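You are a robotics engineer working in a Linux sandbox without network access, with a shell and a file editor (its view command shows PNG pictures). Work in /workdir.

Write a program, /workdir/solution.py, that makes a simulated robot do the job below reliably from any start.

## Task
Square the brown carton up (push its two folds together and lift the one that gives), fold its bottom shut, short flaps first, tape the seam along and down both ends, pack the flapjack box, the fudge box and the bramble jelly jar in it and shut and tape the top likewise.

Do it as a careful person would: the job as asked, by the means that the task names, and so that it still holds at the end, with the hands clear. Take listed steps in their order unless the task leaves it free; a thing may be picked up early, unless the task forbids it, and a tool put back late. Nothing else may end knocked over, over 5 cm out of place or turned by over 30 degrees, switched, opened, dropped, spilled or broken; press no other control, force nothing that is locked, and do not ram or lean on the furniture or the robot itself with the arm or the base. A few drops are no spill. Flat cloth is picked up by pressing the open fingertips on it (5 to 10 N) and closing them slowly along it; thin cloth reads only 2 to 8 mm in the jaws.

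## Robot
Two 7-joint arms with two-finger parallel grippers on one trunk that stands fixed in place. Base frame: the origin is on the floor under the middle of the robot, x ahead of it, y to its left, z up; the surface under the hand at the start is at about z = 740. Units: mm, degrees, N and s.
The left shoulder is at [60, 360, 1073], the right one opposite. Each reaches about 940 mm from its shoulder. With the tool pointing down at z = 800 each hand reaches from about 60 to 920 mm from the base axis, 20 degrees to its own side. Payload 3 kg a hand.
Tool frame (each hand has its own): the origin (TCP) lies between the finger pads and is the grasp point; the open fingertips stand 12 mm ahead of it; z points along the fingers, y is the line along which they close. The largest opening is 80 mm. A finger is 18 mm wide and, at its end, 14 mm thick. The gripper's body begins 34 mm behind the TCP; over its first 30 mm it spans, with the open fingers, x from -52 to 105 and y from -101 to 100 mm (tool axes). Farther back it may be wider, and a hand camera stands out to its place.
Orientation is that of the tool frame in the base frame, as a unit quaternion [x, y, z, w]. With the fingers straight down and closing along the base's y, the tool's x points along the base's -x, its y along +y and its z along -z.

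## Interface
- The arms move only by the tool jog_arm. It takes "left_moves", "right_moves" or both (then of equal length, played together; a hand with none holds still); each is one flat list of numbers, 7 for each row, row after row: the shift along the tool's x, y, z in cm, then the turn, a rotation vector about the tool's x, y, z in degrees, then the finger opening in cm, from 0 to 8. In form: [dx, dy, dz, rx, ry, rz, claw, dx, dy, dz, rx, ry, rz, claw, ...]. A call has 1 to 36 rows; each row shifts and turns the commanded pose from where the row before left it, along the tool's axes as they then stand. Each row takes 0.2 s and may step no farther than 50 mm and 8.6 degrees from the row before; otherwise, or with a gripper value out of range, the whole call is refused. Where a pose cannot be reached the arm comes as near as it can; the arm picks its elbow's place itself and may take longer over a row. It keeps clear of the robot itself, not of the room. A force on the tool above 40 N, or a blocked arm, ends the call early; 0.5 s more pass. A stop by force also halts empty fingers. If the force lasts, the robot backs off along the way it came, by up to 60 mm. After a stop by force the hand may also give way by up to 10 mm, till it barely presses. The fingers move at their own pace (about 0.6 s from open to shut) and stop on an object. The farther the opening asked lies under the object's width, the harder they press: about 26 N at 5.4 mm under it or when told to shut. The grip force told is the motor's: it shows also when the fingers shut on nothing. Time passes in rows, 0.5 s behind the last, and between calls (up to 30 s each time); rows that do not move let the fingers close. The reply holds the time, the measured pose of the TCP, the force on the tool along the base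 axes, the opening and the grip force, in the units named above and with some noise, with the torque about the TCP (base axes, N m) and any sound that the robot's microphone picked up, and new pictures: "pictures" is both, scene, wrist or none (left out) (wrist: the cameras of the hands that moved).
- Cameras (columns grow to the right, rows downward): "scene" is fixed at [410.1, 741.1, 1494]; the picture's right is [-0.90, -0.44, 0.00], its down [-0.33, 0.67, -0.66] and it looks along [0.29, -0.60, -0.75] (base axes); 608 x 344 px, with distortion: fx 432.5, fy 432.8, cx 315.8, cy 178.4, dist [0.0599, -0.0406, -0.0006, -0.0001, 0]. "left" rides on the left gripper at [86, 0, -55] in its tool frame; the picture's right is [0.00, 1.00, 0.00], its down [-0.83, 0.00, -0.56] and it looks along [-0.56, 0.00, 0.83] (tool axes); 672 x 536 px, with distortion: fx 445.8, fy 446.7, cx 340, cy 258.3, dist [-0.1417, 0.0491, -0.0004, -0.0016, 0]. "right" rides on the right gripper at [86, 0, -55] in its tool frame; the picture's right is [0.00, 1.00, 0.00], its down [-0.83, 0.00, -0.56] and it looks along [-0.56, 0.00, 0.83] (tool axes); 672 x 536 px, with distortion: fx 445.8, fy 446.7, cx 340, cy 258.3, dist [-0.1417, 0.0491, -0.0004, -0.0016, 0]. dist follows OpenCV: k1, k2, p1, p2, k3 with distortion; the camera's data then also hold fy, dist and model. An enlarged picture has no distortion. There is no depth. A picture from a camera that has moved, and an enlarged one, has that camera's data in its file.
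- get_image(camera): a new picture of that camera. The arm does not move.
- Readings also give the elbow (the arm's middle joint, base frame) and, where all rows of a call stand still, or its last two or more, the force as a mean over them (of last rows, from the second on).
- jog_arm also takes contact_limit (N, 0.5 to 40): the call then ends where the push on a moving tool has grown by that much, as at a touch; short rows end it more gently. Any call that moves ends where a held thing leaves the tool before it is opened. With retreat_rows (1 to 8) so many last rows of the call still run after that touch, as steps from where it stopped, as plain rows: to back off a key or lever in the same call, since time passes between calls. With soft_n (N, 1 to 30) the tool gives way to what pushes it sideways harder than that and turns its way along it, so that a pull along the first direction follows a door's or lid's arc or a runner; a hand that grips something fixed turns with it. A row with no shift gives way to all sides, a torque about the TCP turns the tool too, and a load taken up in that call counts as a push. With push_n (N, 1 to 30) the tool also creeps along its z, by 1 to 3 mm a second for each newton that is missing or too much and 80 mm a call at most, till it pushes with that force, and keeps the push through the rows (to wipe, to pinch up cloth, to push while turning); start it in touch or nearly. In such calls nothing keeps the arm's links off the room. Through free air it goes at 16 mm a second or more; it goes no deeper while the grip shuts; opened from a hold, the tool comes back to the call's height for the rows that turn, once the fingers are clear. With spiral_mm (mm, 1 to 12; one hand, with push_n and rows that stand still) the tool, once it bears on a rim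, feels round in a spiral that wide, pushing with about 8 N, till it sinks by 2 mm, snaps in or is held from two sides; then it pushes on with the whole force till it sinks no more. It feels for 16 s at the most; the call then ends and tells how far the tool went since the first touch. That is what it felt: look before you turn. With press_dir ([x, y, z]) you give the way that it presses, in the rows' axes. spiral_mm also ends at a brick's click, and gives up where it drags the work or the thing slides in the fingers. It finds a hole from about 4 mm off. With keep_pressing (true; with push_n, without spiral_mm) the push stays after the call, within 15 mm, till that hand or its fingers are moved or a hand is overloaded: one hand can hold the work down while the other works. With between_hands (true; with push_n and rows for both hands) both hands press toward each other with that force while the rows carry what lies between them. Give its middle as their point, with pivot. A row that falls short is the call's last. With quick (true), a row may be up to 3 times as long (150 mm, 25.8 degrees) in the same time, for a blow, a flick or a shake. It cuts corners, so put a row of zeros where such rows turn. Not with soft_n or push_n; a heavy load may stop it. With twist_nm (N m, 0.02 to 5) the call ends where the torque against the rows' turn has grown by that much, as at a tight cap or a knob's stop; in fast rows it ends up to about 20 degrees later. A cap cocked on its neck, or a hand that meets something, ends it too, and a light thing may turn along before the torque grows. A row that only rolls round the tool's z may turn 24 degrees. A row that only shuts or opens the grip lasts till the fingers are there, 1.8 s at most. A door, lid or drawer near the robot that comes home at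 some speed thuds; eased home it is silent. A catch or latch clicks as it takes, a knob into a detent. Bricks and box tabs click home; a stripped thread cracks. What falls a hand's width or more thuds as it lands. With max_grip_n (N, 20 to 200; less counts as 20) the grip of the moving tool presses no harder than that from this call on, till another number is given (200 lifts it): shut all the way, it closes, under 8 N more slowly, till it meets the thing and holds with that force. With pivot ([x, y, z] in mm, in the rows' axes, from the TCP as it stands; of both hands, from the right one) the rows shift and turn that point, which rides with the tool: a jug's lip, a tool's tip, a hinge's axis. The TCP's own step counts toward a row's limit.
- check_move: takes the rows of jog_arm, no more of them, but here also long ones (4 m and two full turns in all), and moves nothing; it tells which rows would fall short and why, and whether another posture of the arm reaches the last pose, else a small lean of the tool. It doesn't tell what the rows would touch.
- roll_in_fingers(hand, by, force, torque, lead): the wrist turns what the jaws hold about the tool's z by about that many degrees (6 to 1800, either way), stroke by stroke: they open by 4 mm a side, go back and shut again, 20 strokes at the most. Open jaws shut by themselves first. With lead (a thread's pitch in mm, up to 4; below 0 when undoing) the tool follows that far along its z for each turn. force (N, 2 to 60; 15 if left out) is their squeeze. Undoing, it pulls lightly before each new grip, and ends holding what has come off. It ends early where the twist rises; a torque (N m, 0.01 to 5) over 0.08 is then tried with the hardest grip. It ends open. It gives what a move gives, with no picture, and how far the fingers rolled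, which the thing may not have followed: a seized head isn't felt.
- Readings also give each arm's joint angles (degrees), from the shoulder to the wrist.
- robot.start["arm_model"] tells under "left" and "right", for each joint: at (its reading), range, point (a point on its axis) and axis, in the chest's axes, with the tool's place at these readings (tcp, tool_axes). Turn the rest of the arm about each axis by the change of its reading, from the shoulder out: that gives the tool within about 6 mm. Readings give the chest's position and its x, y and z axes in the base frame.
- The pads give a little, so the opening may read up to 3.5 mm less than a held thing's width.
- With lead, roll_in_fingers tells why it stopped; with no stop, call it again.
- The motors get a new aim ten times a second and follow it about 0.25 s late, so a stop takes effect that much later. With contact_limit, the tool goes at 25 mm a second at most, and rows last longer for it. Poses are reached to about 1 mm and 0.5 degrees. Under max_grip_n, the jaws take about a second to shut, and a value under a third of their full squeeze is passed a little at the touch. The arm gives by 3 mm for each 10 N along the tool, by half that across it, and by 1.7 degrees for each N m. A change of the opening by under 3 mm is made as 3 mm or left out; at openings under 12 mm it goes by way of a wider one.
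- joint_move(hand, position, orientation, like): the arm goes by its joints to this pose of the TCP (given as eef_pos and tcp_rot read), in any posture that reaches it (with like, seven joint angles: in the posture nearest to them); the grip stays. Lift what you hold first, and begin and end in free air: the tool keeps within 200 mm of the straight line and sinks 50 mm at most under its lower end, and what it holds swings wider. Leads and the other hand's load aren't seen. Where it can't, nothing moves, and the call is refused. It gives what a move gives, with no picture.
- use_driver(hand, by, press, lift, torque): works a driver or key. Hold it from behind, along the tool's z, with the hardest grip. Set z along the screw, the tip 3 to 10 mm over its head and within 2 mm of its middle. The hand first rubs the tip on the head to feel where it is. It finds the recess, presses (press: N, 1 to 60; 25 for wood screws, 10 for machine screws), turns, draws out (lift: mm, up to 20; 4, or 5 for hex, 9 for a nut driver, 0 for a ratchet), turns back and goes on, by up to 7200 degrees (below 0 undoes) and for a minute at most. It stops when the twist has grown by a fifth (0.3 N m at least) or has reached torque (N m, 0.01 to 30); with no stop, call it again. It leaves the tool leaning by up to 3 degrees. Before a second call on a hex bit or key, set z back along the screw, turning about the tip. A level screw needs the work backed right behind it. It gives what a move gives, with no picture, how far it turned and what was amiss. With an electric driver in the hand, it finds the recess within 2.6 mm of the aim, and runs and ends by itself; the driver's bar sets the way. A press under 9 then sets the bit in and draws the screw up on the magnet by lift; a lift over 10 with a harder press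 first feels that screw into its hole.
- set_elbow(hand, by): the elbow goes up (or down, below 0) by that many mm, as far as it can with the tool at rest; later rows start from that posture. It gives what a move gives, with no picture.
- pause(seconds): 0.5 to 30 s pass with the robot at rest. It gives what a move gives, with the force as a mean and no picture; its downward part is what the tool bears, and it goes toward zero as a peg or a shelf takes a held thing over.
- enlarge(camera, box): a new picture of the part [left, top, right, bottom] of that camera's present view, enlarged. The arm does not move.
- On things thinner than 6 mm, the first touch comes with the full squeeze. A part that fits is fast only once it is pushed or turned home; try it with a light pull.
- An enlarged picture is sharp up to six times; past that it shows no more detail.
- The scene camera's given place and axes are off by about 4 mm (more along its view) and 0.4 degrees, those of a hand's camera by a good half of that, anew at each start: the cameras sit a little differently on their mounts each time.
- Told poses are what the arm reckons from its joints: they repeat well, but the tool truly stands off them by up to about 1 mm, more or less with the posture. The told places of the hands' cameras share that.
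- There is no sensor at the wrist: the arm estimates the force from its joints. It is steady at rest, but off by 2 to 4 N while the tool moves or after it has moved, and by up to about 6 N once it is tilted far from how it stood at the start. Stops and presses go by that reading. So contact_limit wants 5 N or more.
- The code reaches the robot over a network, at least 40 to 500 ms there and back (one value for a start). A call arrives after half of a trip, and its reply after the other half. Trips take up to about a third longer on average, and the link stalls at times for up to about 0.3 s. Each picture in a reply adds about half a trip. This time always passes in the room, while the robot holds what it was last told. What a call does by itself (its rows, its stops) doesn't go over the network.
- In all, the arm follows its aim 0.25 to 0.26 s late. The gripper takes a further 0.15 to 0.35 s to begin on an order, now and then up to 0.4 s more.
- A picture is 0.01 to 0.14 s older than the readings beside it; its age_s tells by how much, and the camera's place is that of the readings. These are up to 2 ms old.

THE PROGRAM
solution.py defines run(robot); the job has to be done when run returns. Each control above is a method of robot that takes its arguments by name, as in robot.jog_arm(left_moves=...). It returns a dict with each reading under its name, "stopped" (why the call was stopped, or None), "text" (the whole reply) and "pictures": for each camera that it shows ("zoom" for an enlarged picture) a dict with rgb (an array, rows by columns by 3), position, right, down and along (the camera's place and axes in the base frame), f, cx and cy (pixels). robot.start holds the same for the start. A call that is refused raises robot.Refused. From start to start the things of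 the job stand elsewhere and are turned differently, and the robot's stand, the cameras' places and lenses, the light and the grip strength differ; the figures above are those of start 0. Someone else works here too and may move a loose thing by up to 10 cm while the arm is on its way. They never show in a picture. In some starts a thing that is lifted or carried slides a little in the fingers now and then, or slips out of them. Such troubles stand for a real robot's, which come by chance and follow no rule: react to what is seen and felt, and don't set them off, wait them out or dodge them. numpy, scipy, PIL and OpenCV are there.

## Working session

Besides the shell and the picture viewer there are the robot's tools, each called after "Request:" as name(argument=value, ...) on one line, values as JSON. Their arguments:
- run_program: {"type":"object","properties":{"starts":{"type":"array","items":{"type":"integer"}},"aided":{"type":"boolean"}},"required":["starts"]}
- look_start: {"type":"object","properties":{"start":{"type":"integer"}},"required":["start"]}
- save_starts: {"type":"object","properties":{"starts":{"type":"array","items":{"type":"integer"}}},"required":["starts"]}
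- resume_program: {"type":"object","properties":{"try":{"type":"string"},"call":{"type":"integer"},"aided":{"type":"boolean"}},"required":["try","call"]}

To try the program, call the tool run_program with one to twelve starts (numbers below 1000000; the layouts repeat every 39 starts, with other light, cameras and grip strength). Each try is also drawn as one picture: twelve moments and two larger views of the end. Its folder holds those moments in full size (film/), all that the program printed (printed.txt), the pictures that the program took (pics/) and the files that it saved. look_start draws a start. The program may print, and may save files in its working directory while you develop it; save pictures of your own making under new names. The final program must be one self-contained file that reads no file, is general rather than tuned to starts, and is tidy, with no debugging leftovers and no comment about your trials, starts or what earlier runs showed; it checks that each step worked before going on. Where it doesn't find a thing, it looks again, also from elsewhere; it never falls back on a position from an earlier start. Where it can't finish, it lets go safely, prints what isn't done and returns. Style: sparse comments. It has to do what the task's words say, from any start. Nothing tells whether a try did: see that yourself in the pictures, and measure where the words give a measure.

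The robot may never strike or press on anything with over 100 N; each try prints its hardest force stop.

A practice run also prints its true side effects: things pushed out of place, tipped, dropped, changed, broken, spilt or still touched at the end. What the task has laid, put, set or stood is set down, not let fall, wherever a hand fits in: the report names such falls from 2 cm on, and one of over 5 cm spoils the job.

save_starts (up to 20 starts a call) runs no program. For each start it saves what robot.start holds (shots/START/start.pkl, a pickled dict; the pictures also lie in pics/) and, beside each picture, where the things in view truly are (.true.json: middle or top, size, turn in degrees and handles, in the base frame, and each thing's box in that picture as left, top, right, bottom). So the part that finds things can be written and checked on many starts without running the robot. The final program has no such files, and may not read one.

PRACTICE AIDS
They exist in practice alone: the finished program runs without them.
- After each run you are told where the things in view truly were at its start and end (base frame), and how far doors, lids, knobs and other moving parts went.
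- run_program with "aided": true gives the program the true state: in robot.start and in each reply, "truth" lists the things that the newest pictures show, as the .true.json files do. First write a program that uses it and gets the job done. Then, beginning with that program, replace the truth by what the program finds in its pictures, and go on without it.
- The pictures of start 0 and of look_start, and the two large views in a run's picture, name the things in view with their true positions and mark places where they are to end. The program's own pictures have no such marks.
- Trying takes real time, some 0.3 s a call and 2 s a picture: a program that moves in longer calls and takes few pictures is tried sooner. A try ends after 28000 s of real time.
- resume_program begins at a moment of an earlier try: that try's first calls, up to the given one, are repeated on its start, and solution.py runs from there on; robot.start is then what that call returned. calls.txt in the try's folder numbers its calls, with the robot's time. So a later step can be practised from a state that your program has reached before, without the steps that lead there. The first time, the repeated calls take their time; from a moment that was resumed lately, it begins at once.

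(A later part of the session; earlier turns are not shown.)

```bash
cd /workdir; cat src/10_geom.py src/20_arm.py
```

```text
"""Square a carton up, shut and tape its bottom, pack three goods, shut and tape its top."""
import collections
import contextlib
import copy
import itertools
from functools import partial

import cv2
import numpy as np
from scipy.optimize import least_squares
from scipy.spatial.transform import Rotation

X, Y, Z = np.eye(3)
ORIGIN = np.eye(4)
HANDS = ('left', 'right')
SIDE = {'left': 1, 'right': -1}
OTHER = {'left': 'right', 'right': 'left'}
inv = np.linalg.inv


class Trouble(Exception):
    pass


class Dropped(Trouble):
    pass


class NoWay(Trouble):
    pass


# Geometry. A pose is a 4 x 4 matrix; lengths are in mm, angles in degrees.

def vec(*a):
    return np.array(a, float)


def sin(a):
    return np.sin(np.radians(a))


def cos(a):
    return np.cos(np.radians(a))


def unit(v):
    return np.asarray(v, float) / np.linalg.norm(v)


def wrap(a, period=360):
    return (a + period / 2) % period - period / 2


def pose(p=(0, 0, 0), R=np.eye(3)):
    T = ORIGIN.copy()
    T[:3, :3], T[:3, 3] = R, p
    return T


def shift(*p):
    return pose(np.hstack(p))


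def turn(axis, angle):
    return pose(R=cv2.Rodrigues(axis * np.radians(angle))[0])


def facing(z, x):
    z = unit(z)
    x = unit(x - z * (z @ x))
    return pose(R=np.column_stack([x, np.cross(z, x), z]))


def planar(x, y, yaw, z=0):
    return shift(x, y, z) @ turn(Z, yaw)


def yaw_of(T):
    return np.degrees(np.arctan2(T[1, 0], T[0, 0]))


def apply(T, P):
    return np.asarray(P, float) @ T[:3, :3].T + T[:3, 3]


def rotvec(A, B):
    return cv2.Rodrigues(A[:3, :3].T @ B[:3, :3])[0].ravel()


def blend(A, B, t):
    return pose(A[:3, 3] + t * (B[:3, 3] - A[:3, 3]), A[:3, :3] @ cv2.Rodrigues(t * rotvec(A, B))[0])


def raised(T, z):
    T = T.copy()
    T[2, 3] = z
    return T


def corners(lo, hi):
    return np.array(list(itertools.product(*zip(lo, hi))), float)


def dense(paths, step, swing):
    """Cuts paths of equal length into steps together; also gives each step's leg."""
    out, legs = {h: [p[0]] for h, p in paths.items()}, [0]
    for k in range(1, len(next(iter(paths.values())))):
        n = max(max(np.linalg.norm(p[k][:3, 3] - p[k - 1][:3, 3]) / step,
                    np.degrees(np.linalg.norm(rotvec(p[k - 1], p[k]))) / swing) for p in paths.values())
        n = max(1, int(np.ceil(n)))
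        legs += [k] * n
        for h, p in paths.items():
            out[h] += [blend(p[k - 1], p[k], i / n) for i in range(1, n + 1)]
    return out, legs


class Box:
    def __init__(self, T, lo, hi):
        self.pose, self.lo, self.hi = T, vec(*lo), vec(*hi)

    def moved(self, T):
        solid = copy.copy(self)
        solid.pose = T @ self.pose
        return solid

    def wire(self):
        """84 points along the edges."""
        P = apply(self.pose, corners(self.lo, self.hi))
        return np.linspace(P[[0, 0, 0, 3, 3, 3, 5, 5, 5, 6, 6, 6]], P[[1, 2, 4, 1, 2, 7, 1, 4, 7, 2, 4, 7]], 7).reshape(-1, 3)

    def beyond(self, P):
        return np.maximum(self.lo[:, None] - P, P - self.hi[:, None])

    def distance(self, P):
        back = self.pose[:3, :3].T
        d = self.beyond(back @ P.reshape(-1, 3).T - back @ self.pose[:3, 3:])
        return (np.sqrt((np.maximum(d, 0) ** 2).sum(0)) + np.minimum(d.max(0), 0)).reshape(P.shape[:-1])

    def points(self, step):
        ticks = [np.linspace(a, b, int((b - a) / step) + 2) for a, b in zip(self.lo, self.hi)]
        P = apply(self.pose, np.stack(np.meshgrid(*ticks), -1).reshape(-1, 3))
        return P[np.abs(self.distance(P)) < step / 4]


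class Can(Box):
    def __init__(self, T, radius, bottom, top):
        super().__init__(T, (-radius, -radius, bottom), (radius, radius, top))

    def wire(self):
        a, r = np.arange(84) * 360 / 42, self.hi[0]
        return apply(self.pose, np.c_[r * cos(a), r * sin(a), np.repeat([self.lo[2], self.hi[2]], 42)])

    def beyond(self, P):
        return np.stack([np.hypot(P[0], P[1]) - self.hi[0], super().beyond(P)[2]])


def margin(points, path, solids):
    """How near the points come to the solids while they ride along the path."""
    P = np.array([apply(T, points) for T in dense({0: path}, 20, 12)[0][0]])
    return min([s.distance(P).min() for s in solids], default=np.inf)


def apart(A, B, lever=2.5):
    return np.linalg.norm(A[:2, 3] - B[:2, 3]) + lever * abs(wrap(yaw_of(A) - yaw_of(B)))

# The arms: kinematics, and the choice of a posture that keeps the links off the room.

LINKS = np.array([turn(X, twist) @ shift(a, 0, d) for a, d, twist in (
    (0, 0, 0), (0, 0, -90), (0, 316, 90), (82.5, 0, 90), (-82.5, 384, -90), (0, 0, 90), (88, 0, 90))])
SIGNS = {'left': vec(-1, 1, -1, -1, -1, -1, -1), 'right': vec(1, 1, 1, -1, 1, -1, 1)}
ZERO = vec(0, 0, 0, 0, 0, 180, 0)
LOWEST, HIGHEST = vec(-164, -99, -164, 6, -164, -33, -209), vec(164, 99, 164, 174, 164, 179, 119)
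FLANGE = 207
# Balls round the links: link, centre, radius.
BALLS = np.array([
    (0, 0, 0, -190, 62), (0, 0, 0, -110, 62), (1, 0, 0, -60, 62), (1, 0, 0, 60, 62), (1, 0, -60, 40, 58),
    (1, 0, -120, 0, 62), (1, 0, -170, 0, 62), (2, 0, 0, -100, 62), (2, 0, 0, -55, 57), (2, 82, 60, 0, 56),
    (2, 82, 20, 0, 56), (3, 0, 0, 20, 56), (3, 0, 0, 60, 56), (3, -82, 95, 0, 58), (3, -82, 55, 0, 56),
    (4, 0, 0, -220, 56), (4, 0, 50, -180, 46), (4, 0, 80, -130, 36), (4, 0, 85, -70, 40), (4, 0, 82, 0, 52),
    (4, 0, 30, 0, 52), (5, 0, 0, 9, 52), (5, 88, 35, 0, 48), (5, 88, -15, 0, 48), (5, 45, 0, 0, 50)], float)
UPPER_BALLS, ELBOW_BALLS = slice(0, 9), slice(7, 16)
# Balls in the tool frame.
HAND_BALLS = [(0, 0, -130, 48), (0, 0, -165, 46), (0, -62, -128, 26), (0, 90, -115, 15), (88, 0, -64, 20), (-41, 0, -62, 18)]
HAND_BALLS += [(0, y, z, 21) for y in range(-80, 81, 40) for z in (-54, -88)]
FINGER_BALLS = [(0, y, -3, 15) for y in (-45, 0, 45)]
SEEDS = np.array([(a, b, c, 100, e, 70, -45) for a in (-70, -35, 0, 35, 70, 100) for b in (-25, 25, 60)
                  for c in range(-90, 91, 30) for e in (0, 80, -80)], float)
DETOURS = np.random.default_rng(0).normal(size=(50, 7)) * np.linspace(0, 1, 50)[:, None] * [40, 40, 40, 40, 30, 30, 0]
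# An arm from moment to moment: its balls, points along its forearm, and the room round its elbow.
Sweep = collections.namedtuple('Sweep', 'balls forearm room')


class Arm:
    def __init__(self, hand, shoulder):
        self.sign, self.shoulder = SIGNS[hand], shoulder
        self.carry([])

    def carry(self, load):
        balls = np.vstack([BALLS] + [(6, -x, -y, z + FLANGE, r) for x, y, z, r in HAND_BALLS + load + FINGER_BALLS])
        self.centres = np.column_stack([np.kron(np.arange(7) == link, (x, y, z, 1)) for link, x, y, z, _ in balls])
        self.radii = balls[:, 4]

    def frames(self, Q):
        Q = np.radians(np.atleast_2d(Q) * self.sign + ZERO)
        T = np.tile(LINKS, (len(Q), 1, 1, 1))
        c, s, x, y = np.cos(Q)[..., None], np.sin(Q)[..., None], LINKS[..., 0], LINKS[..., 1]
        T[..., 0], T[..., 1] = c * x + s * y, c * y - s * x
        T[:, 0, :3, 3] += self.shoulder
        for j in range(1, 7):
            T[:, j] = T[:, j - 1] @ T[:, j]
        return T

    def tool(self, q):
        return self.frames(q)[0, 6] @ shift(0, 0, FLANGE) @ turn(Z, 180)

    def twists(self, T, tcp):
        axes = T[:, :, :3, 2] * self.sign[:, None]
        return np.concatenate([np.cross(axes, tcp[:, None] - T[:, :, :3, 3]) / 1000, axes], 2)

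    def swivelled(self, q, angles):
        """The postures beside q that have the same tool pose."""
        return q + np.outer(angles, np.linalg.svd(self.twists(self.frames(q), self.tool(q)[None, :3, 3])[0])[0][:, -1])

    def solve(self, Q, goal, rounds=3):
        """Least joint motion from each posture to the goal, as the robot does it in a jog."""
        Q = np.array(np.atleast_2d(Q), float)
        for k in range(rounds + 1):
            T = self.frames(Q)
            tcp = T[:, 6, :3, 3] + FLANGE * T[:, 6, :3, 2]
            R = T[:, 6, :3, :3] * [-1, -1, 1]
            e = np.c_[(goal[:3, 3] - tcp) / 1000, Rotation.from_matrix(goal[:3, :3] @ R.transpose(0, 2, 1)).as_rotvec()]
            if k == rounds:
                return Q, 1000 * np.linalg.norm(e[:, :3], axis=1) + np.degrees(np.linalg.norm(e[:, 3:], axis=1))
            Jt = self.twists(T, tcp)
            d = (Jt @ np.linalg.solve(Jt.transpose(0, 2, 1) @ Jt + 2e-5 * np.eye(6), e[..., None]))[..., 0]
            Q += np.degrees(d * np.minimum(1, .35 / (np.abs(d).max(1, keepdims=True) + 1e-9)))

    def balls(self, Q):
        P = (self.frames(Q).transpose(0, 2, 1, 3).reshape(-1, 4, 28) @ self.centres).transpose(0, 2, 1)
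        return P * np.c_[np.ones((len(self.radii), 3)), self.radii]

    def sweep(self, Q, boxes):
        T, P = self.frames(Q), self.balls(Q)
        elbow = P[:, ELBOW_BALLS]
        room = np.min([np.full(elbow.shape[:2], 900)] + [b.distance(elbow[..., :3].copy()) - elbow[..., 3] for b in boxes], (0, 2))
        return Sweep(P, np.linspace(T[:, 3, :3, 3], T[:, 4, :3, 3], 7, axis=1), room)

    def postures(self, goal):
        Q, miss = self.solve(SEEDS, goal, 14)
        middle = (LOWEST + HIGHEST) / 2
        Q = wrap(Q - middle) + middle
        Q = Q[(miss < .5) & (slack(Q) > .1)]
        return Q[np.unique(np.round(Q / 12), axis=0, return_index=True)[1]]

    def clearance(self, Q, boxes, count=None):
        """How far the first `count` balls keep off the boxes, and the hand with its load off the upper arm."""
        P = self.balls(Q)
        centres = P[:, :count, :3].copy()
        room = (np.min([b.distance(centres) for b in boxes], 0) - P[:, :count, 3]).min(1)
        return np.minimum(room, gap_between(P[:, UPPER_BALLS], P[:, len(BALLS):], None))

    def follow(self, Q, path, boxes, count=len(BALLS)):
        """How well the path goes from each posture (1 is at ease, under 0 fails), and the joints at its corners."""
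        worst, track = np.ones(len(Q)), [Q]
        poses, legs = dense({0: path}, 60, 12)
        for T, leg in zip(poses[0], legs):
            Q, alive = Q.copy(), worst > 0
            if alive.any():
                after, miss = self.solve(Q[alive], T)
                worst[alive] = np.min([worst[alive], self.clearance(after, boxes, count) / 30, slack(after), (after[:, 3] - 22) / 15,
                                       (45 - np.abs(after - Q[alive]).max(1)) / 15, np.where(miss > 1, -miss, 1)], 0)
                Q[alive] = after
            track[leg:] = [Q]
        return worst, np.stack(track, 1)

    def route(self, start, end, boxes):
        """A swing from posture to posture, straight or by way of a third: its score, stops and course."""
        vias = (start + end) / 2 + DETOURS
        for vias in (vias[:1], vias[slack(vias) > .2]):
            if len(vias):
                course = np.concatenate([np.linspace(start, vias, 7, axis=1)[:, 1:], np.linspace(vias, end, 7, axis=1)[:, 1:]], 1)
                score = np.minimum(1, self.clearance(course.reshape(-1, 7), boxes).reshape(len(vias), -1).min(1) / 20)
                k = np.argmax(score - np.linalg.norm(vias - (start + end) / 2, axis=1) / 400)
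                found = score[k], [end] if len(vias) == 1 else [vias[k], end], np.vstack([start, course[k]])
                if score[k] > .6:
                    break
        return found

    def courses(self, path, boxes):
        """The scores and joints of the postures in which the path goes, the best first."""
        score, track = self.follow(self.postures(path[0]), path, boxes)
        return [(score[i], track[i]) for i in np.argsort(-score) if score[i] > 0]


def hand_parts(opening):
    parts = [Box(ORIGIN, (-20, -101, -108), (20, 101, -34)), Box(ORIGIN, (-52, -16, -80), (-20, 16, -45)),
             Box(shift(88, 0, -64) @ turn(Y, -34), (-16, -14, -12), (16, 14, 9))]
    for T in (shift(0, opening / 2, 0), turn(Z, 180) @ shift(0, opening / 2, 0)):
        parts += [Box(T, (-9, 0, -6), (9, 14, 12)), Box(T, (-10, 0, -14), (10, 20, -6)), Box(T, (-11, 0, -34), (11, 26, -14))]
    return parts


def gap_between(A, B, last=-len(FINGER_BALLS)):
    """Least distance of two arms' balls, the fingers left out, moment by moment."""
    A, B = A[..., :last, None, :], B[..., None, :last, :]
    return (np.sqrt(sum((A[..., k] - B[..., k]) ** 2 for k in range(3))) - A[..., 3] - B[..., 3]).min((-1, -2))


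def harmony(a, b, count=None):
    """How well two sweeps go together. The robot swerves the elbows when the forearms near each other, which takes room."""
    a, b = (Sweep(*[values[:count] for values in sweep]) for sweep in (a, b))
    apart = np.linalg.norm(a.forearm[:, :, None] - b.forearm[:, None], axis=-1).min((1, 2))
    calm = np.interp(apart, [150, 225, 245, 265], [.01, .04, .15, 1]) + np.interp(np.minimum(a.room, b.room), [0, 120, 260], [0, .05, .5])
    return min(gap_between(a.balls, b.balls).min() / 35, calm.min())


def slack(Q):
    return (np.minimum(Q - LOWEST, HIGHEST - Q) / [20, 20, 20, 8, 20, 20, 20]).min(-1)
```

```bash
cd /workdir; cat src/30_bot.py src/35_things.py
```

```text
# How an arm gets to a path: by a jog, or by swings to postures; with its balls while coming and its sweep along the path.
Way = collections.namedtuple('Way', 'score cost swings coming along')


def worth(score):
    return np.log(score) / 2


class Bot:
    """The robot's controls in terms of poses in the base frame."""

    def __init__(self, robot):
        self.robot, self.now = robot, robot.start
        self.arm = {h: Arm(h, vec(60, 360 * SIDE[h], 1073)) for h in HANDS}
        self.aim = {h: self.measured(h) for h in HANDS}
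        self.opening = {h: self.width(h) for h in HANDS}
        self.load = {h: [] for h in HANDS}

    def call(self, name, **args):
        reply = getattr(self.robot, name)(**args)
        if 'left_eef_pos' in reply:
            self.now = reply
        return reply

    def measured(self, h):
        return pose(self.now[h + '_eef_pos'], Rotation.from_quat(self.now[h + '_tcp_rot']).as_matrix())

    def width(self, h):
        return self.now[h + '_gripper_width']

    def joints(self, h):
        return vec(*self.now[h + '_joint angles'])

    def wait(self, seconds):
        self.call('pause', seconds=float(seconds))

    def holds(self, h, solids=(), balls=()):
        """From now on these solids (base frame) and balls (tool frame) ride with the hand."""
        self.load[h] = [solid.moved(inv(self.aim[h])) for solid in solids]
        self.arm[h].carry(list(balls))

    def move(self, paths, grip=None, step=45, swing=8, **options):
        """Plays the paths together. False if a touch that was asked for ended it early."""
        self.opening.update(grip or {})
        count = max(len(p) for p in paths.values())
        paths = {h: [self.aim[h]] + list(p) + [p[-1]] * (count - len(p)) for h, p in paths.items()}
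        poses, legs = dense(paths, step, swing)
        for first in range(0, len(legs) - 1, 36):
            last = min(first + 36, len(legs) - 1)
            rows = {h + '_moves': [float(v) for A, B in zip(p[first:last], p[first + 1:last + 1])
                                   for v in (*apply(inv(A), B[:3, 3]) / 10, *np.degrees(rotvec(A, B)),
                                             min(8, self.opening[h] / 10))] for h, p in poses.items()}
            reply = self.call('jog_arm', **rows, **options)
            short = any('out of reach' in key for key in reply)
            for h, p in poses.items():
                self.aim[h] = self.measured(h) if reply['stopped'] or short else p[last]
            if short:
                raise Trouble('a hand did not reach its place')
            if 'as much as was asked' in (reply['stopped'] or ''):
                return False
            self.check(reply)
        return True

    def go(self, h, *path, grip=None, **options):
        return self.move({h: path}, None if grip is None else {h: grip}, **options)

    def ways(self, h, path, boxes, lasting):
        arm, here, found, starts = self.arm[h], self.joints(h), [], []
        if path is None:
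            return [Way(1, 0, [], arm.balls([here, here]), arm.sweep(here, []))]
        first, coming = arm.follow(here[None], [blend(self.aim[h], path[0], t) for t in np.linspace(0, 1, 10)], boxes, None)
        if first[0] > 0:
            score, track = arm.follow(coming[:, -1], path, lasting)
            found.append(Way(min(score[0], 2 * first[0]), 0, [], arm.balls(coming[0]), arm.sweep(track[0], lasting)))
            starts.append(track[0, 0])
        # With the second joint near zero a swing may end in another posture than the one asked for.
        courses = [(score, .1 + np.linalg.norm(track[0] - here) / 1400 + max(0, .3 - abs(track[0, 1]) / 40), track)
                   for score, track in arm.courses(path, lasting)]
        for score, cost, track in sorted(courses, key=lambda c: 2 * c[1] - worth(c[0]))[::1 + len(courses) // 10]:
            clear, stops, course = arm.route(here, track[0], boxes)
            found.append(Way(min(score, clear), cost * len(stops), stops, arm.balls(course), arm.sweep(track, lasting)))
            starts.append(track[0])
        # A way counts for less if it fails from a slightly different posture.
        beside = arm.follow(np.vstack([arm.swivelled(q, (-10, 10)) for q in starts]), path, lasting)[0] if starts else []
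        return [w._replace(score=w.score / (1 + 2 * (other <= 0))) for w, other in zip(found, np.reshape(beside, (-1, 2)).min(1)) if w.score > 0]

    def ease(self, plan, grip, furniture, near):
        """How well a plan would go once the arms were at its start."""
        free, options = self.freedom(plan, grip, near), []
        for h, path in plan.items():
            courses = self.arm[h].courses(path, furniture + near) if free > 0 else []
            if not courses:
                return 0
            options.append([(score, self.arm[h].sweep(track, furniture)) for score, track in courses[::1 + len(courses) // 10]])
        if len(plan) == 1:
            return min(free, options[0][0][0])
        n, best = min(len(path) for path in plan.values()), 0
        for (a, A), (b, B) in itertools.product(*options):
            if min(a, b) > best:
                best = max(best, min(a, b, harmony(A, B, n)))
        return min(free, best)

    def choose(self, plan, boxes, lasting):
        """The score of a plan (a path for one hand or both), and the hands' ways to it in the order in which they go."""
        best = -np.inf, 0, None
        for a, b in itertools.product(*[self.ways(h, plan.get(h), boxes, lasting) for h in HANDS]):
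            if worth(min(a.score, b.score)) - a.cost - b.cost > best[0]:
                n = min(len(a.along.room), len(b.along.room)) if len(plan) == 2 else None
                coming = [min(gap_between(p.coming[1:], q.coming[0]).min(), gap_between(p.coming[-1], q.coming[1:]).min())
                          for p, q in ((a, b), (b, a))]
                score = min(a.score, b.score, harmony(a.along, b.along, n), (max(coming) - 12) / 35)
                if score > 0 and worth(score) - a.cost - b.cost > best[0]:
                    best = worth(score) - a.cost - b.cost, score, list(zip(HANDS, (a, b)))[::1 if coming[0] >= coming[1] else -1]
        return best[1:]

    def ready(self, plans, grip, furniture, near, touched=(), moved=(), tries=3):
        """Takes the first plan that goes easily, else the best, and brings the hands to its start. Gives its number.
        On the plan itself the hands may come to what is `touched`, and what is `moved` is out of the way."""
        tried, lasting = [], [*furniture, *near, *touched]
        for plan in plans:
            free = self.freedom(plan, grip, near)
            score, order = self.choose(plan, [*lasting, *moved], lasting) if free > 0 else (0, None)
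            tried.append((min(score, free), order))
            if tried[-1][0] > .55:
                break
        k = int(np.argmax([score for score, _ in tried]))
        (score, order), plan = tried[k], plans[k]
        self.note('ready', k, [round(float(t[0]), 2) for t in tried], order and [(h[0], *[ii(q) for q in w.swings]) for h, w in order if h in plan])
        if score <= 0:
            raise NoWay('the arms have no way to their next move')
        for h, way in order:
            if h in plan:
                self.opening[h] = grip.get(h, self.opening[h])
                for joints in way.swings:
                    self.swing_to(h, plan[h][0] if joints is way.swings[-1] else self.arm[h].tool(joints), joints)
                if not way.swings:
                    self.go(h, plan[h][0])
                astray = np.abs(self.arm[h].balls(self.joints(h))[0] - way.coming[-1]).max()
                self.note('astray %d' % astray) if astray > 12 else None
                if astray > 25 and tries > 1:
                    self.ready([plan], grip, furniture, near, touched, moved, tries - 1)
                    break
        return k

    def freedom(self, plan, grip, near):
        """How well the hands themselves keep off the near things."""
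        return min(margin(np.vstack([part.points(12) for part in hand_parts(grip.get(h, self.opening[h]))]), path, near) / 8
                   for h, path in plan.items()) if near else 1

    def swing_to(self, h, T, joints, splits=2):
        """A swing that the robot refuses is made in halves."""
        try:
            reply = self.call('joint_move', hand=h, position=T[:3, 3].tolist(), like=joints.tolist(),
                              orientation=Rotation.from_matrix(T[:3, :3]).as_quat().tolist())
        except self.robot.Refused as refusal:
            self.note('refused', str(refusal)[:300])
            if not splits:
                raise NoWay('the %s arm found no way to its next move' % h) from None
            halfway = (self.joints(h) + joints) / 2
            self.swing_to(h, self.arm[h].tool(halfway), halfway, splits - 1)
            return self.swing_to(h, T, joints, splits - 1)
        self.aim[h] = self.measured(h) if reply['stopped'] else T
        self.check(reply)

    def check(self, reply):
        if reply['stopped']:
            raise (Dropped if 'left the tool' in reply['stopped'] else Trouble)('a move was ' + reply['stopped'].split(';')[0])


# The things. A thing's pose lies on the board under its middle; its form holds what else is to be found about it.

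# The carton: inner half length and half width, half heights of the walls, flap length, card thickness.
LENGTH, WIDTH, LONG_WALL, SHORT_WALL, FLAP, CARD = 115, 80, 50.5, 47, 80, 3.5
# The angles of the long and the short flaps.
OPEN, SPREAD, TUCKED, AJAR, SHUT = (0, 0), (-60, 0), (-60, 64), (44, 70), (90, 90)
BOARD_LEVEL, BOARD_SIZE = 752, (338, 797, 12)


class Thing:
    pose, form, doubt, views = None, (), (), ()
    # For finding it: the colours that tell nothing, the rim round its outline, and the steps of a search.
    neutral, rim, step, yaws = (), 4, 50, (-25, 0, 25)
    slopes, watchers = (25, 45), HANDS

    def parts(self, T, form):
        raise NotImplementedError

    def marks(self, T, form):
        """The parts that show in the thing's colours."""
        return self.parts(T, form)

    def seeds(self, centre, reach):
        xs, ys = (np.arange(-(r // self.step), r // self.step + 1) * self.step for r in reach)
        return [centre @ planar(x, y, a) for x in xs for y in ys for a in self.yaws]

    def guesses(self, inset):
        """The forms that it may have so far inside the board's edge, each with its doubt; the likeliest first."""
        return [(self.form, self.doubt)]

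    def solids(self):
        return [] if self.pose is None else self.parts(self.pose, self.form)


class Board(Thing):
    name, colours, neutral, height, range, rim = 'packing board', ['blue'], ['navy'], 0, 500, 12

    def parts(self, T, form):
        x, y, z = BOARD_SIZE
        return [Box(T, (-x / 2, -y / 2, -z), (x / 2, y / 2, 0))]

    def inset(self, T):
        return np.inf if self.pose is None else (vec(*BOARD_SIZE) / 2 - np.abs(apply(inv(self.pose), T[:3, 3])))[:2].min()


class Flat(Thing):
    """The carton as it comes; its pose is under the crease between the two walls that lie below."""
    name, colours, neutral, height, range, rim = 'flat carton', ['brown'], ['beige'], 0, 450, 24

    def parts(self, T, form):
        x = LONG_WALL + FLAP
        return [Box(T, (-x, -2 * WIDTH, 0), (x, 2 * LENGTH, 2 * CARD))]

    def marks(self, T, form):
        gape = 2 * WIDTH * sin(2)
        panels = [(0, 0, 0, LENGTH, LONG_WALL), (-2 * WIDTH, gape, -2, WIDTH, SHORT_WALL),
                  (-2 * WIDTH, CARD + gape, 0, LENGTH, LONG_WALL), (2 * (LENGTH - WIDTH), CARD + gape, -2, WIDTH, SHORT_WALL)]
        return [Box(T @ shift(0, y, z) @ turn(X, slope), (-x, inset, 0), (x, 2 * half - inset, CARD))
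                for y, z, slope, half, high in panels for x, inset in ((high, 0), (high + FLAP, 3))]


class Carton(Thing):
    """Its form: the shear, then the angles of the flaps that are up (or far, while it lies)."""
    name, colours, neutral, range, slopes, rim = 'carton', ['brown', 'orange'], ['beige'], 400, (48, 35), 12

    def becomes(self, up, down=None, lying=False):
        self.up, self.down, self.lying, self.views = up, down or self.down, lying, ()
        self.height = LENGTH + CARD if lying else LONG_WALL + (CARD if self.down == SHUT else FLAP)
        self.form = (self.form[0] if len(self.form) else 0, *up, *up)
        self.doubt = (4, *[.1 if angle >= 88 else 2 if angle == 0 else 10 for angle in up + up])

    @property
    def frame(self):
        return self.pose @ shift(0, 0, self.height)

    def parts(self, T, form):
        shear, walls, ups, downs = form[0], [], [], []
        T = T @ shift(0, 0, self.height) @ (turn(Y, 90) @ turn(Z, -shear) if self.lying else ORIGIN)
        for k, angle in enumerate(form[1:]):
            side = T @ turn(Z, 180 * (k // 2))
            if k % 2:
                wall, half, high = side @ planar(LENGTH, 0, shear - 90), WIDTH, SHORT_WALL
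            else:
                wall, half, high = side @ shift(-WIDTH * sin(shear), WIDTH * cos(shear), 0), LENGTH, LONG_WALL
            walls.append(Box(wall, (-half, 0, -high), (half, CARD, high)))
            for flaps, end, a in ((ups, wall, angle), (downs, wall @ turn(Y, 180), self.down[k % 2])):
                flaps.append(Box(end @ shift(0, 0, high) @ turn(X, a), (3 - half, 0, 0), (half - 3, CARD, FLAP)))
        return walls + ups + downs

    def solids(self):
        x, y, z = LENGTH + CARD, WIDTH + CARD, LONG_WALL + FLAP
        if self.lying:
            return [Box(self.frame, (-z, -y, -x), (z, y, x))]
        return [Box(self.frame, (-x, -y, -self.height), (x, y, LONG_WALL + CARD))] + super().solids()[4:8]


class Gun(Thing):
    """Its form, in the hand: how far it has sagged about the grip, and how much higher it sits."""
    name, colours, height, range, step, watchers = 'tape gun', ['navy'], 29, 320, 25, ['right']
    form, doubt, grip = (0, 0), (.1, .1), shift(-36, -17, 0)

    def middle(self, T, form):
        return T @ shift(0, 0, self.height + form[1]) @ self.grip @ turn(Y, form[0]) @ inv(self.grip)

    def parts(self, T, form):
        T = self.middle(T, form)
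        return [Can(T @ shift(35, 10, 0), 52.5, -24, 24), Box(T, (-153, -28, -15), (-25, -6, 15)),
                Can(T @ shift(141.5, -50.5, 0), 12, -26, 26)]

    def marks(self, T, form):
        T = self.middle(T, form)
        return [Can(T @ shift(36, 9.2, 0), 36.8, 24.6, 25.6), Box(T, (-151.5, -27.8, -14.6), (-24.2, -7.9, 14.1))]


class Good(Thing):
    """Its form: its two tilts and how much higher it stands."""
    form, doubt, range, lying = (0, 0, 0), (.1, .1, .1), 260, False
    neutral, step, yaws = ['grey', 'beige'], 30, (-45, 0, 45, 90)

    def __init__(self, name, colour, *size):
        self.name, self.colours, self.size, self.height = name, [colour], vec(*size), size[2] / 2

    def middle(self, T, form):
        return T @ shift(0, 0, self.height + form[2]) @ turn(X, form[0]) @ turn(Y, form[1])

    def parts(self, T, form):
        return [Box(self.middle(T, form), -self.size / 2, self.size / 2)]

    def guesses(self, inset):
        return [((0, 0, 0), self.doubt)] + [((tilt, 0, -3), (10, 10, 5)) for tilt in (-12, 12) if inset < 12]


class Jar(Good):
    """Of a standing jar the lid is sought, of a lying one the jelly too."""
    step = 20

    def lies(self, lying):
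        self.lying, self.colours, self.yaws = (True, ['red', 'pink'], Good.yaws) if lying else (False, ['red'], (0,))
        return self

    def parts(self, T, form):
        return [Can(self.middle(T, form), self.size[0] / 2, -self.height, self.height)]

    def lid(self, T, form):
        return [Can(self.middle(T, form), 24.3, self.height - 11.3, self.height - .6)]

    def marks(self, T, form):
        return [Can(self.middle(T, form), 24.3, 5 - self.height, self.height - .6)] if self.lying else self.lid(T, form)

    def guesses(self, inset):
        z = (self.size[0] / 2 - self.height) * self.lying - BOARD_SIZE[2] * (inset < -8)
        return [((0, 90 * self.lying, z), self.doubt)]
```

```bash
cd /workdir; cat src/40_vision.py
```

```text
# Sight. A colour is the logarithm of red and of blue over green.
COLOURS = {'blue': [(-.22, .16)], 'navy': [(-.44, .41)], 'grey': [(-.02, .02)], 'beige': [(.08, -.13)], 'brown': [(.19, -.28)],
           'orange': [(.38, -.62)], 'green': [(-.42, -.27)], 'pink': [(.35, .16)], 'red': [(.8, -.03), (.45, -.03)]}
BORDER, SHRINK, EDGE_DOUBT = 24, 4, 3
Edges = collections.namedtuple('Edges', 'view rows pixels scale sought')


class Fit(collections.namedtuple('Fit', 'pose form spread share count')):
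    """Beside the result: how uncertain its place is, and what share and number of outline points lie on edges."""

    @property
    def sure(self):
        return self.spread < 4 and self.share > .25 and self.count > 20


class Camera:
    """What is learnt about a camera: its colour cast, and its shift and turn on its mount."""

    def __init__(self):
        self.cast, self.slip = np.zeros(2, np.float32), np.zeros(6)


class View:
    def __init__(self, picture, camera, hidden):
        height, width = picture['rgb'].shape[:2]
        K = np.array([[picture['f'], 0, picture['cx']], [0, picture.get('fy', picture['f']), picture['cy']], [0, 0, 1]])
        self.camera, self.size = camera, (width + 2 * BORDER, height + 2 * BORDER)
        self.focus, self.centre = K.diagonal()[:2], K[:2, 2] + BORDER
        self.pose = pose(picture['position'], np.column_stack([picture[axis] for axis in ('right', 'down', 'along')]))
        maps = cv2.initUndistortRectifyMap(K, vec(*picture.get('dist', [0] * 5)), None, K + BORDER * np.outer(X + Y, Z), self.size, cv2.CV_32FC1)
        rgb = cv2.GaussianBlur(cv2.remap(picture['rgb'].astype(np.float32), *maps, cv2.INTER_LINEAR), (0, 0), 1) + 4
        self.chroma = np.log(rgb[..., ::2] / rgb[..., 1:2])
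        clear = ((np.abs(maps[0] - width / 2) < width / 2 - 4) & (np.abs(maps[1] - height / 2) < height / 2 - 4)).astype(np.uint8)
        self.clear = clear & ~cv2.dilate(self.shadow(hidden), np.ones((13, 13), np.uint8))
        self.weight = self.clear * np.clip(rgb.max(2) / 20 - .5, 0, 1)

    def project(self, P, slip=None):
        """The pixels and the depths of the points."""
        slip = self.camera.slip if slip is None else slip
        T = self.pose @ pose(slip[:3], cv2.Rodrigues(np.radians(slip[3:]))[0])
        P = (P - T[:3, 3]) @ T[:3, :3]
        return P[..., :2] / np.maximum(P[..., 2:], 1) * self.focus + self.centre, P[..., 2]

    def hulls(self, clouds):
        """For each cloud of points its number, the numbers of the points round its outline, and their pixels."""
        for k, (pixels, depth) in enumerate(zip(*self.project(clouds))):
            ahead = np.flatnonzero(depth > 15)
            if len(ahead) > 2:
                ring = ahead[cv2.convexHull(pixels[ahead].astype(np.float32), returnPoints=False)[:, 0]]
                yield k, ring, pixels[ring]

    def shadow(self, solids):
        mask = np.zeros(self.size[::-1], np.uint8)
        for _, _, hull in self.hulls(wires(solids)):
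            cv2.fillConvexPoly(mask, np.int32(16 * hull), 1, shift=4)
        return mask

    def evidence(self, colours, neutral=()):
        """1 where one of the colours shows, -1 where another does, 0 where a neutral one or nothing does."""
        red, blue = cv2.split(self.chroma - self.camera.cast)

        def nearest(names):
            return np.sqrt(np.min([(red - r) ** 2 + (blue - b) ** 2 for name in names for r, b in COLOURS[name]], 0))

        own, other = nearest(colours), nearest(set(COLOURS) - {*colours, *neutral})
        between = nearest(neutral) if neutral else np.inf
        lead = np.maximum(np.minimum(other, between) - own, 0) - np.maximum(np.minimum(own, between) - other, 0)
        return np.float32(np.clip(lead / .08, -1, 1) * self.weight)


def balance(views, thing):
    """Sets the cameras' casts so that the thing has its colour."""
    for camera in {view.camera for view in views}:
        seen = np.vstack([view.chroma[view.shadow(thing.solids()) * view.evidence(thing.colours, thing.neutral) > 0]
                          for view in views if view.camera is camera])
        if len(seen) > 1000:
            camera.cast = np.float32(np.median(seen, 0) - COLOURS[thing.colours[0]][0])


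def wires(solids):
    return np.reshape([solid.wire() for solid in solids], (-1, 84, 3))


class Finder:
    """Finds one thing in some views."""

    def __init__(self, thing, views, covers=()):
        self.thing, self.views = thing, views
        self.maps = [view.evidence(thing.colours, thing.neutral) * (1 - view.shadow(covers)) for view in views]
        self.small = [cv2.resize(m, None, fx=1 / SHRINK, fy=1 / SHRINK, interpolation=cv2.INTER_AREA) for m in self.maps]

    def score(self, clouds):
        """How well the thing's colour fills the outline and keeps out of a rim round it, and how much of it is inside."""
        score = inside = 0
        for view, small in zip(self.views, self.small):
            hulls = [np.int32(16 * (hull + .5) / SHRINK - 8) for _, _, hull in view.hulls(clouds)]
            canvas, own = np.zeros(small.shape, np.uint8), np.maximum(small, 0)
            cv2.polylines(canvas, hulls, True, 2, self.thing.rim, shift=4)
            for hull in hulls:
                cv2.fillConvexPoly(canvas, hull, 1, shift=4)
            score += np.vdot(canvas == 1, small) - 2 * np.vdot(canvas == 2, own)
            inside += np.vdot(canvas == 1, own)
        return score, inside

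    def search(self, seeds, form, step, tries=2):
        """Climbs from the best of the seeds to the best pose. Gives its score and the pose."""
        clouds, found = wires(self.thing.marks(ORIGIN, form)), []
        moves = np.array([(cos(a), sin(a), 0) for a in range(0, 360, 60)] + [Z, -Z]) * (1, 1, 50 / np.abs(clouds).max())

        def rate(poses):
            return np.array([self.score(apply(T, clouds)) for T in poses])

        ratings = rate(seeds)
        for k in np.unique(np.argsort(-ratings, 0)[:tries]):
            score, T, stride = ratings[k, 0], seeds[k], step / 2
            for _ in range(40):
                near = [T @ planar(*stride * move) for move in moves]
                scores = rate(near)[:, 0]
                score, T, stride = (scores.max(), near[scores.argmax()], stride) if scores.max() > score else (score, T, stride / 2)
                if stride < 2:
                    break
            found.append((score, T))
        return max(found, key=lambda f: f[0])

    def find(self, seeds, board):
        """The best fit of the thing near one of the seeds, or None if it does not show."""
        thing, best = self.thing, None
        start = self.search(seeds, thing.guesses(np.inf)[0][0], thing.step)[1]
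        for form, doubt in thing.guesses(board.inset(start)):
            score, T = self.search([start @ turn(Z, a) for a in thing.yaws], form, thing.step / 2, 1)
            found, = fit([(self, T, form, doubt)])
            if score > 0 and found.sure and (not best or found.count > 1.15 * best.count):
                best = found
        return best

    def edges(self, T, form, reach):
        """For each view: points of the outline (as mixtures of wire points), and the edges that show across it there."""
        marks, across = self.thing.marks(T, form), np.arange(-reach - 4, reach + 5)
        clouds = wires(marks)
        for view, evidence in zip(self.views, self.maps):
            rows = [(k, i, j, t, *unit((b - a)[::-1] * (1, -1))) for k, ring, hull in view.hulls(clouds)
                    for i, j, a, b in zip(ring, np.roll(ring, -1), hull, np.roll(hull, -1, 0))
                    for n in [round(np.linalg.norm(clouds[k, i] - clouds[k, j]) / 4)] for t in (np.arange(n) + .5) / max(n, 1)]
            rows = np.reshape(rows, (-1, 6))
            pixels, depth = view.project(mixed(clouds, rows))
            lines = np.float32(pixels[:, None] + across[:, None] * rows[:, None, 4:])

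            def along(image):
                return cv2.remap(image, lines, None, cv2.INTER_LINEAR)

            shown = along(view.clear).all(1) & (along(view.shadow(marks))[:, reach + 6] == 0) if len(rows) else []
            if not np.any(shown):
                continue
            rows, pixels, depth, lines = rows[shown], pixels[shown], depth[shown], lines[shown]
            runs, chroma = cv2.blur(along(evidence), (3, 1)), along(view.chroma)
            inside, outside = runs[:, 1:-7], runs[:, 7:-1]
            change = np.linalg.norm(chroma[:, 2:] - chroma[:, :-2], axis=2)
            strength = change[:, 3:-3] * (inside - outside) * (inside > -.3)
            n, k = np.arange(len(rows)), strength.argmax(1)
            a, b, c = (change[n, k + d] for d in (2, 3, 4))
            offset = k - reach + np.clip((c - a) / np.maximum(2 * (2 * b - a - c), 1e-6), -1, 1)
            seen = strength[n, k] > .07
            yield Edges(view, rows[seen], (pixels + offset[:, None] * rows[:, 4:])[seen], depth[seen] / view.focus[0], len(rows))


def mixed(clouds, rows):
    k, i, j = rows[:, :3].T.astype(int)
    return clouds[k, i] + rows[:, 3:4] * (clouds[k, j] - clouds[k, i])


def fit(guesses, leeway=30, cameras=(), reaches=(12, 7, 4, 3)):
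    """Lays the things' outlines on the edges that show, from a guess (finder, pose, form, doubt) for each;
    the slips of the cameras that are given are found along with them."""
    priors = [vec(leeway, leeway, leeway / 2, *doubt) for *_, doubt in guesses] + [vec(1.5, 1.5, 1.5, .17, .17, .17)] * len(cameras)
    cuts, prior = np.cumsum([len(p) for p in priors])[:-1], np.concatenate(priors)

    def states(x):
        return [(T @ planar(*p[:3]), np.add(form, p[3:])) for (_, T, form, _), p in zip(guesses, np.split(x * prior, cuts))]

    def misses(x):
        slips, out = dict(zip(cameras, np.split(x * prior, cuts)[len(guesses):])), []
        for (finder, *_), state, group in zip(guesses, states(x), edges):
            clouds = wires(finder.thing.marks(*state))
            out.append(np.concatenate([[]] + [
                ((e.view.project(mixed(clouds, e.rows), slips.get(e.view.camera))[0] - e.pixels) * e.rows[:, 4:]).sum(1) * e.scale for e in group]))
        return out

    x = np.zeros(len(prior))
    for reach in reaches:
        edges = [list(finder.edges(*state, reach)) for (finder, *_), state in zip(guesses, states(x))]
        r, first = np.concatenate(misses(x)), x
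        J = np.column_stack([np.concatenate(misses(x + 1e-3 * e)) - r for e in np.eye(len(x))]) / 1e-3
        for _ in range(8):
            weights = 1 / (1 + ((r + J @ (x - first)) / (.3 * reach)) ** 2) / EDGE_DOUBT ** 2
            H = J.T @ (weights[:, None] * J) + np.eye(len(x))
            x = np.linalg.solve(H, J.T @ (weights * (J @ first - r)))
        for camera, slip in zip(cameras, np.split(x * prior, cuts)[len(guesses):]):
            camera.slip = slip
    spreads = np.split(np.sqrt(inv(H).diagonal()) * prior, cuts)
    return [Fit(*state, spread[:2].max(), (np.abs(r) < 1.5).sum() / max(1, sum(e.sought for e in group)), (np.abs(r) < 1.5).sum())
            for state, spread, r, group in zip(states(x), spreads, misses(x), edges)]


class Eyes:
    """Takes pictures and keeps the things' poses up to date from them."""

    def __init__(self, bot, board):
        self.bot, self.board, self.cameras = bot, board, collections.defaultdict(Camera)

    def view(self, name, reply=None):
        bot = self.bot
        picture = (reply or bot.call('get_image', camera=name))['pictures'][name]
        if name in HANDS:
            hidden = [part.moved(bot.measured(name)) for part in hand_parts(bot.width(name))[3:] + bot.load[name]]
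        else:
            hidden = [Box(shift(x, y, z), [-r] * 3, [r] * 3) for h in HANDS for x, y, z, r in bot.arm[h].balls(bot.joints(h))[0]]
        return View(picture, self.cameras[name], hidden)

    def find(self, thing, views, centre, reach, covers=()):
        """Searches round the centre. True if the thing shows there. What `covers` holds might be taken for a lying jar."""
        looks = [copy.copy(thing).lies(lying) for lying in (False, True)] if isinstance(thing, Jar) else [thing]
        fits = [Finder(look, views, covers if k else ()).find(look.seeds(centre, reach), self.board) for k, look in enumerate(looks)]
        k = np.argmax([found.share - .2 * k if found else -1 for k, found in enumerate(fits)])
        self.bot.note('find', thing.name, [found and '%.1f %.2f %d' % found[2:] for found in fits])
        if fits[k]:
            thing.pose, thing.form, thing.views = fits[k].pose, fits[k].form, views
            if isinstance(thing, Jar) and thing.lies(k).lying:
                thing.pose = max(thing.pose, thing.pose @ planar(4, 0, 180), key=lambda T: sum(
                    np.vdot(view.shadow(thing.lid(T, thing.form)), view.evidence(['red'])) for view in views))
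        return bool(fits[k])

    def unmoved(self, thing, views):
        """Whether the views show the thing where it is thought to be; a small thing's pose is refined by them."""
        finder, T = Finder(thing, views), thing.pose
        doubt = thing.guesses(self.board.inset(T))[-1][1]
        here, = fit([(finder, T, thing.form, doubt)], leeway=3)
        other, = fit([(finder, finder.search(thing.seeds(T, (60, 60)), thing.form, thing.step)[1], thing.form, doubt)], leeway=10)
        self.bot.note('confirm', thing.name, '%.1f' % apart(here.pose, T), '%.1f %.2f %d' % here[2:], '%.1f %d' % (apart(other.pose, T), other.count))
        near, far = (apart(found.pose, T, 0 if isinstance(thing, Jar) else 1) for found in (here, other))
        if not here.sure or near > 9 or (other.count > 1.15 * here.count and far > 9):
            return False
        if thing.views and isinstance(thing, (Good, Gun)):
            thing.pose, thing.form = fit([(Finder(thing, [*thing.views, *views]), T, thing.form, doubt)], reaches=(7, 5, 4))[0][:2]
        return True

    def shows(self, good, carton, views):
        """Whether the good's colour shows in the carton's opening."""
        opening = [Box(carton.frame, (-LENGTH, -WIDTH, SHORT_WALL), (LENGTH, WIDTH, LONG_WALL))]
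        counts = [(view.shadow(opening) * view.evidence(good.colours, good.neutral) > .5).sum() for view in views]
        self.bot.note('shows', counts)
        return max(counts, default=0) > 200

    def held_gun(self, gun, T):
        """The gun's middle as it sits in the right hand, near the pose T that it should have; from the outline of its handle."""
        finder = Finder(gun, [self.view('right')])
        seeds = [(T @ gun.grip @ turn(Z, twist) @ inv(gun.grip), (sag, 0)) for twist in np.arange(-15, 16, 1.5) for sag in range(-8, 29, 4)]
        best = max(seeds, key=lambda seed: finder.score(wires(gun.marks(*seed)))[0])
        found, = fit([(finder, *best, (100, 5))], leeway=15, reaches=(16, 12, 8, 6, 4))
        self.bot.note('held', '%.1f' % yaw_of(inv(T) @ found.pose), ii(found.form), '%.1f %.2f %d' % found[2:])
        return gun.middle(*(found[:2] if found.share > .25 else (T, gun.form)))

    def stayed(self, carton, before):
        """For each number of the carton's form: whether the views fit better with that flap, or the whole carton, as it was."""
        def rate(thing, form):
            finder = Finder(thing, carton.views)
            found, = fit([(finder, carton.pose, form, thing.doubt)], reaches=(7, 4, 3))
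            strange = sum((view.shadow(thing.marks(*found[:2])) * (m < -.3)).sum() for view, m in zip(finder.views, finder.maps))
            return vec(found.count, -strange)

        bar, was = rate(carton, carton.form) + (12, -600), (0, *before.up * 2)
        if before.lying != carton.lying:
            return np.full(5, all(rate(before, before.form) > bar))
        return np.array([abs(was[k] - carton.form[k]) > 25 and all(rate(carton, np.where(np.arange(5) == k, was, carton.form)) > bar)
                         for k in range(5)])

    def taped(self, carton):
        """Whether the strip shows along the seam, on both flaps."""
        seam = np.linspace((20 - LENGTH, 0, LONG_WALL + CARD), (LENGTH - 20, 0, LONG_WALL + CARD), 20)
        points, gains = apply(carton.frame, seam + vec(-45, -8, 8, 45)[:, None, None] * Y), []
        for view in carton.views:
            chroma = cv2.remap(view.chroma, np.float32(view.project(points)[0]), None, cv2.INTER_LINEAR)
            warmth = chroma[..., 0] - chroma[..., 1]
            gains.append(np.percentile(warmth[1:3].min(0) - warmth[::3].mean(0), 20))
        self.bot.note('strip', ['%.2f' % g for g in gains])
        return max(gains) > .1
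```

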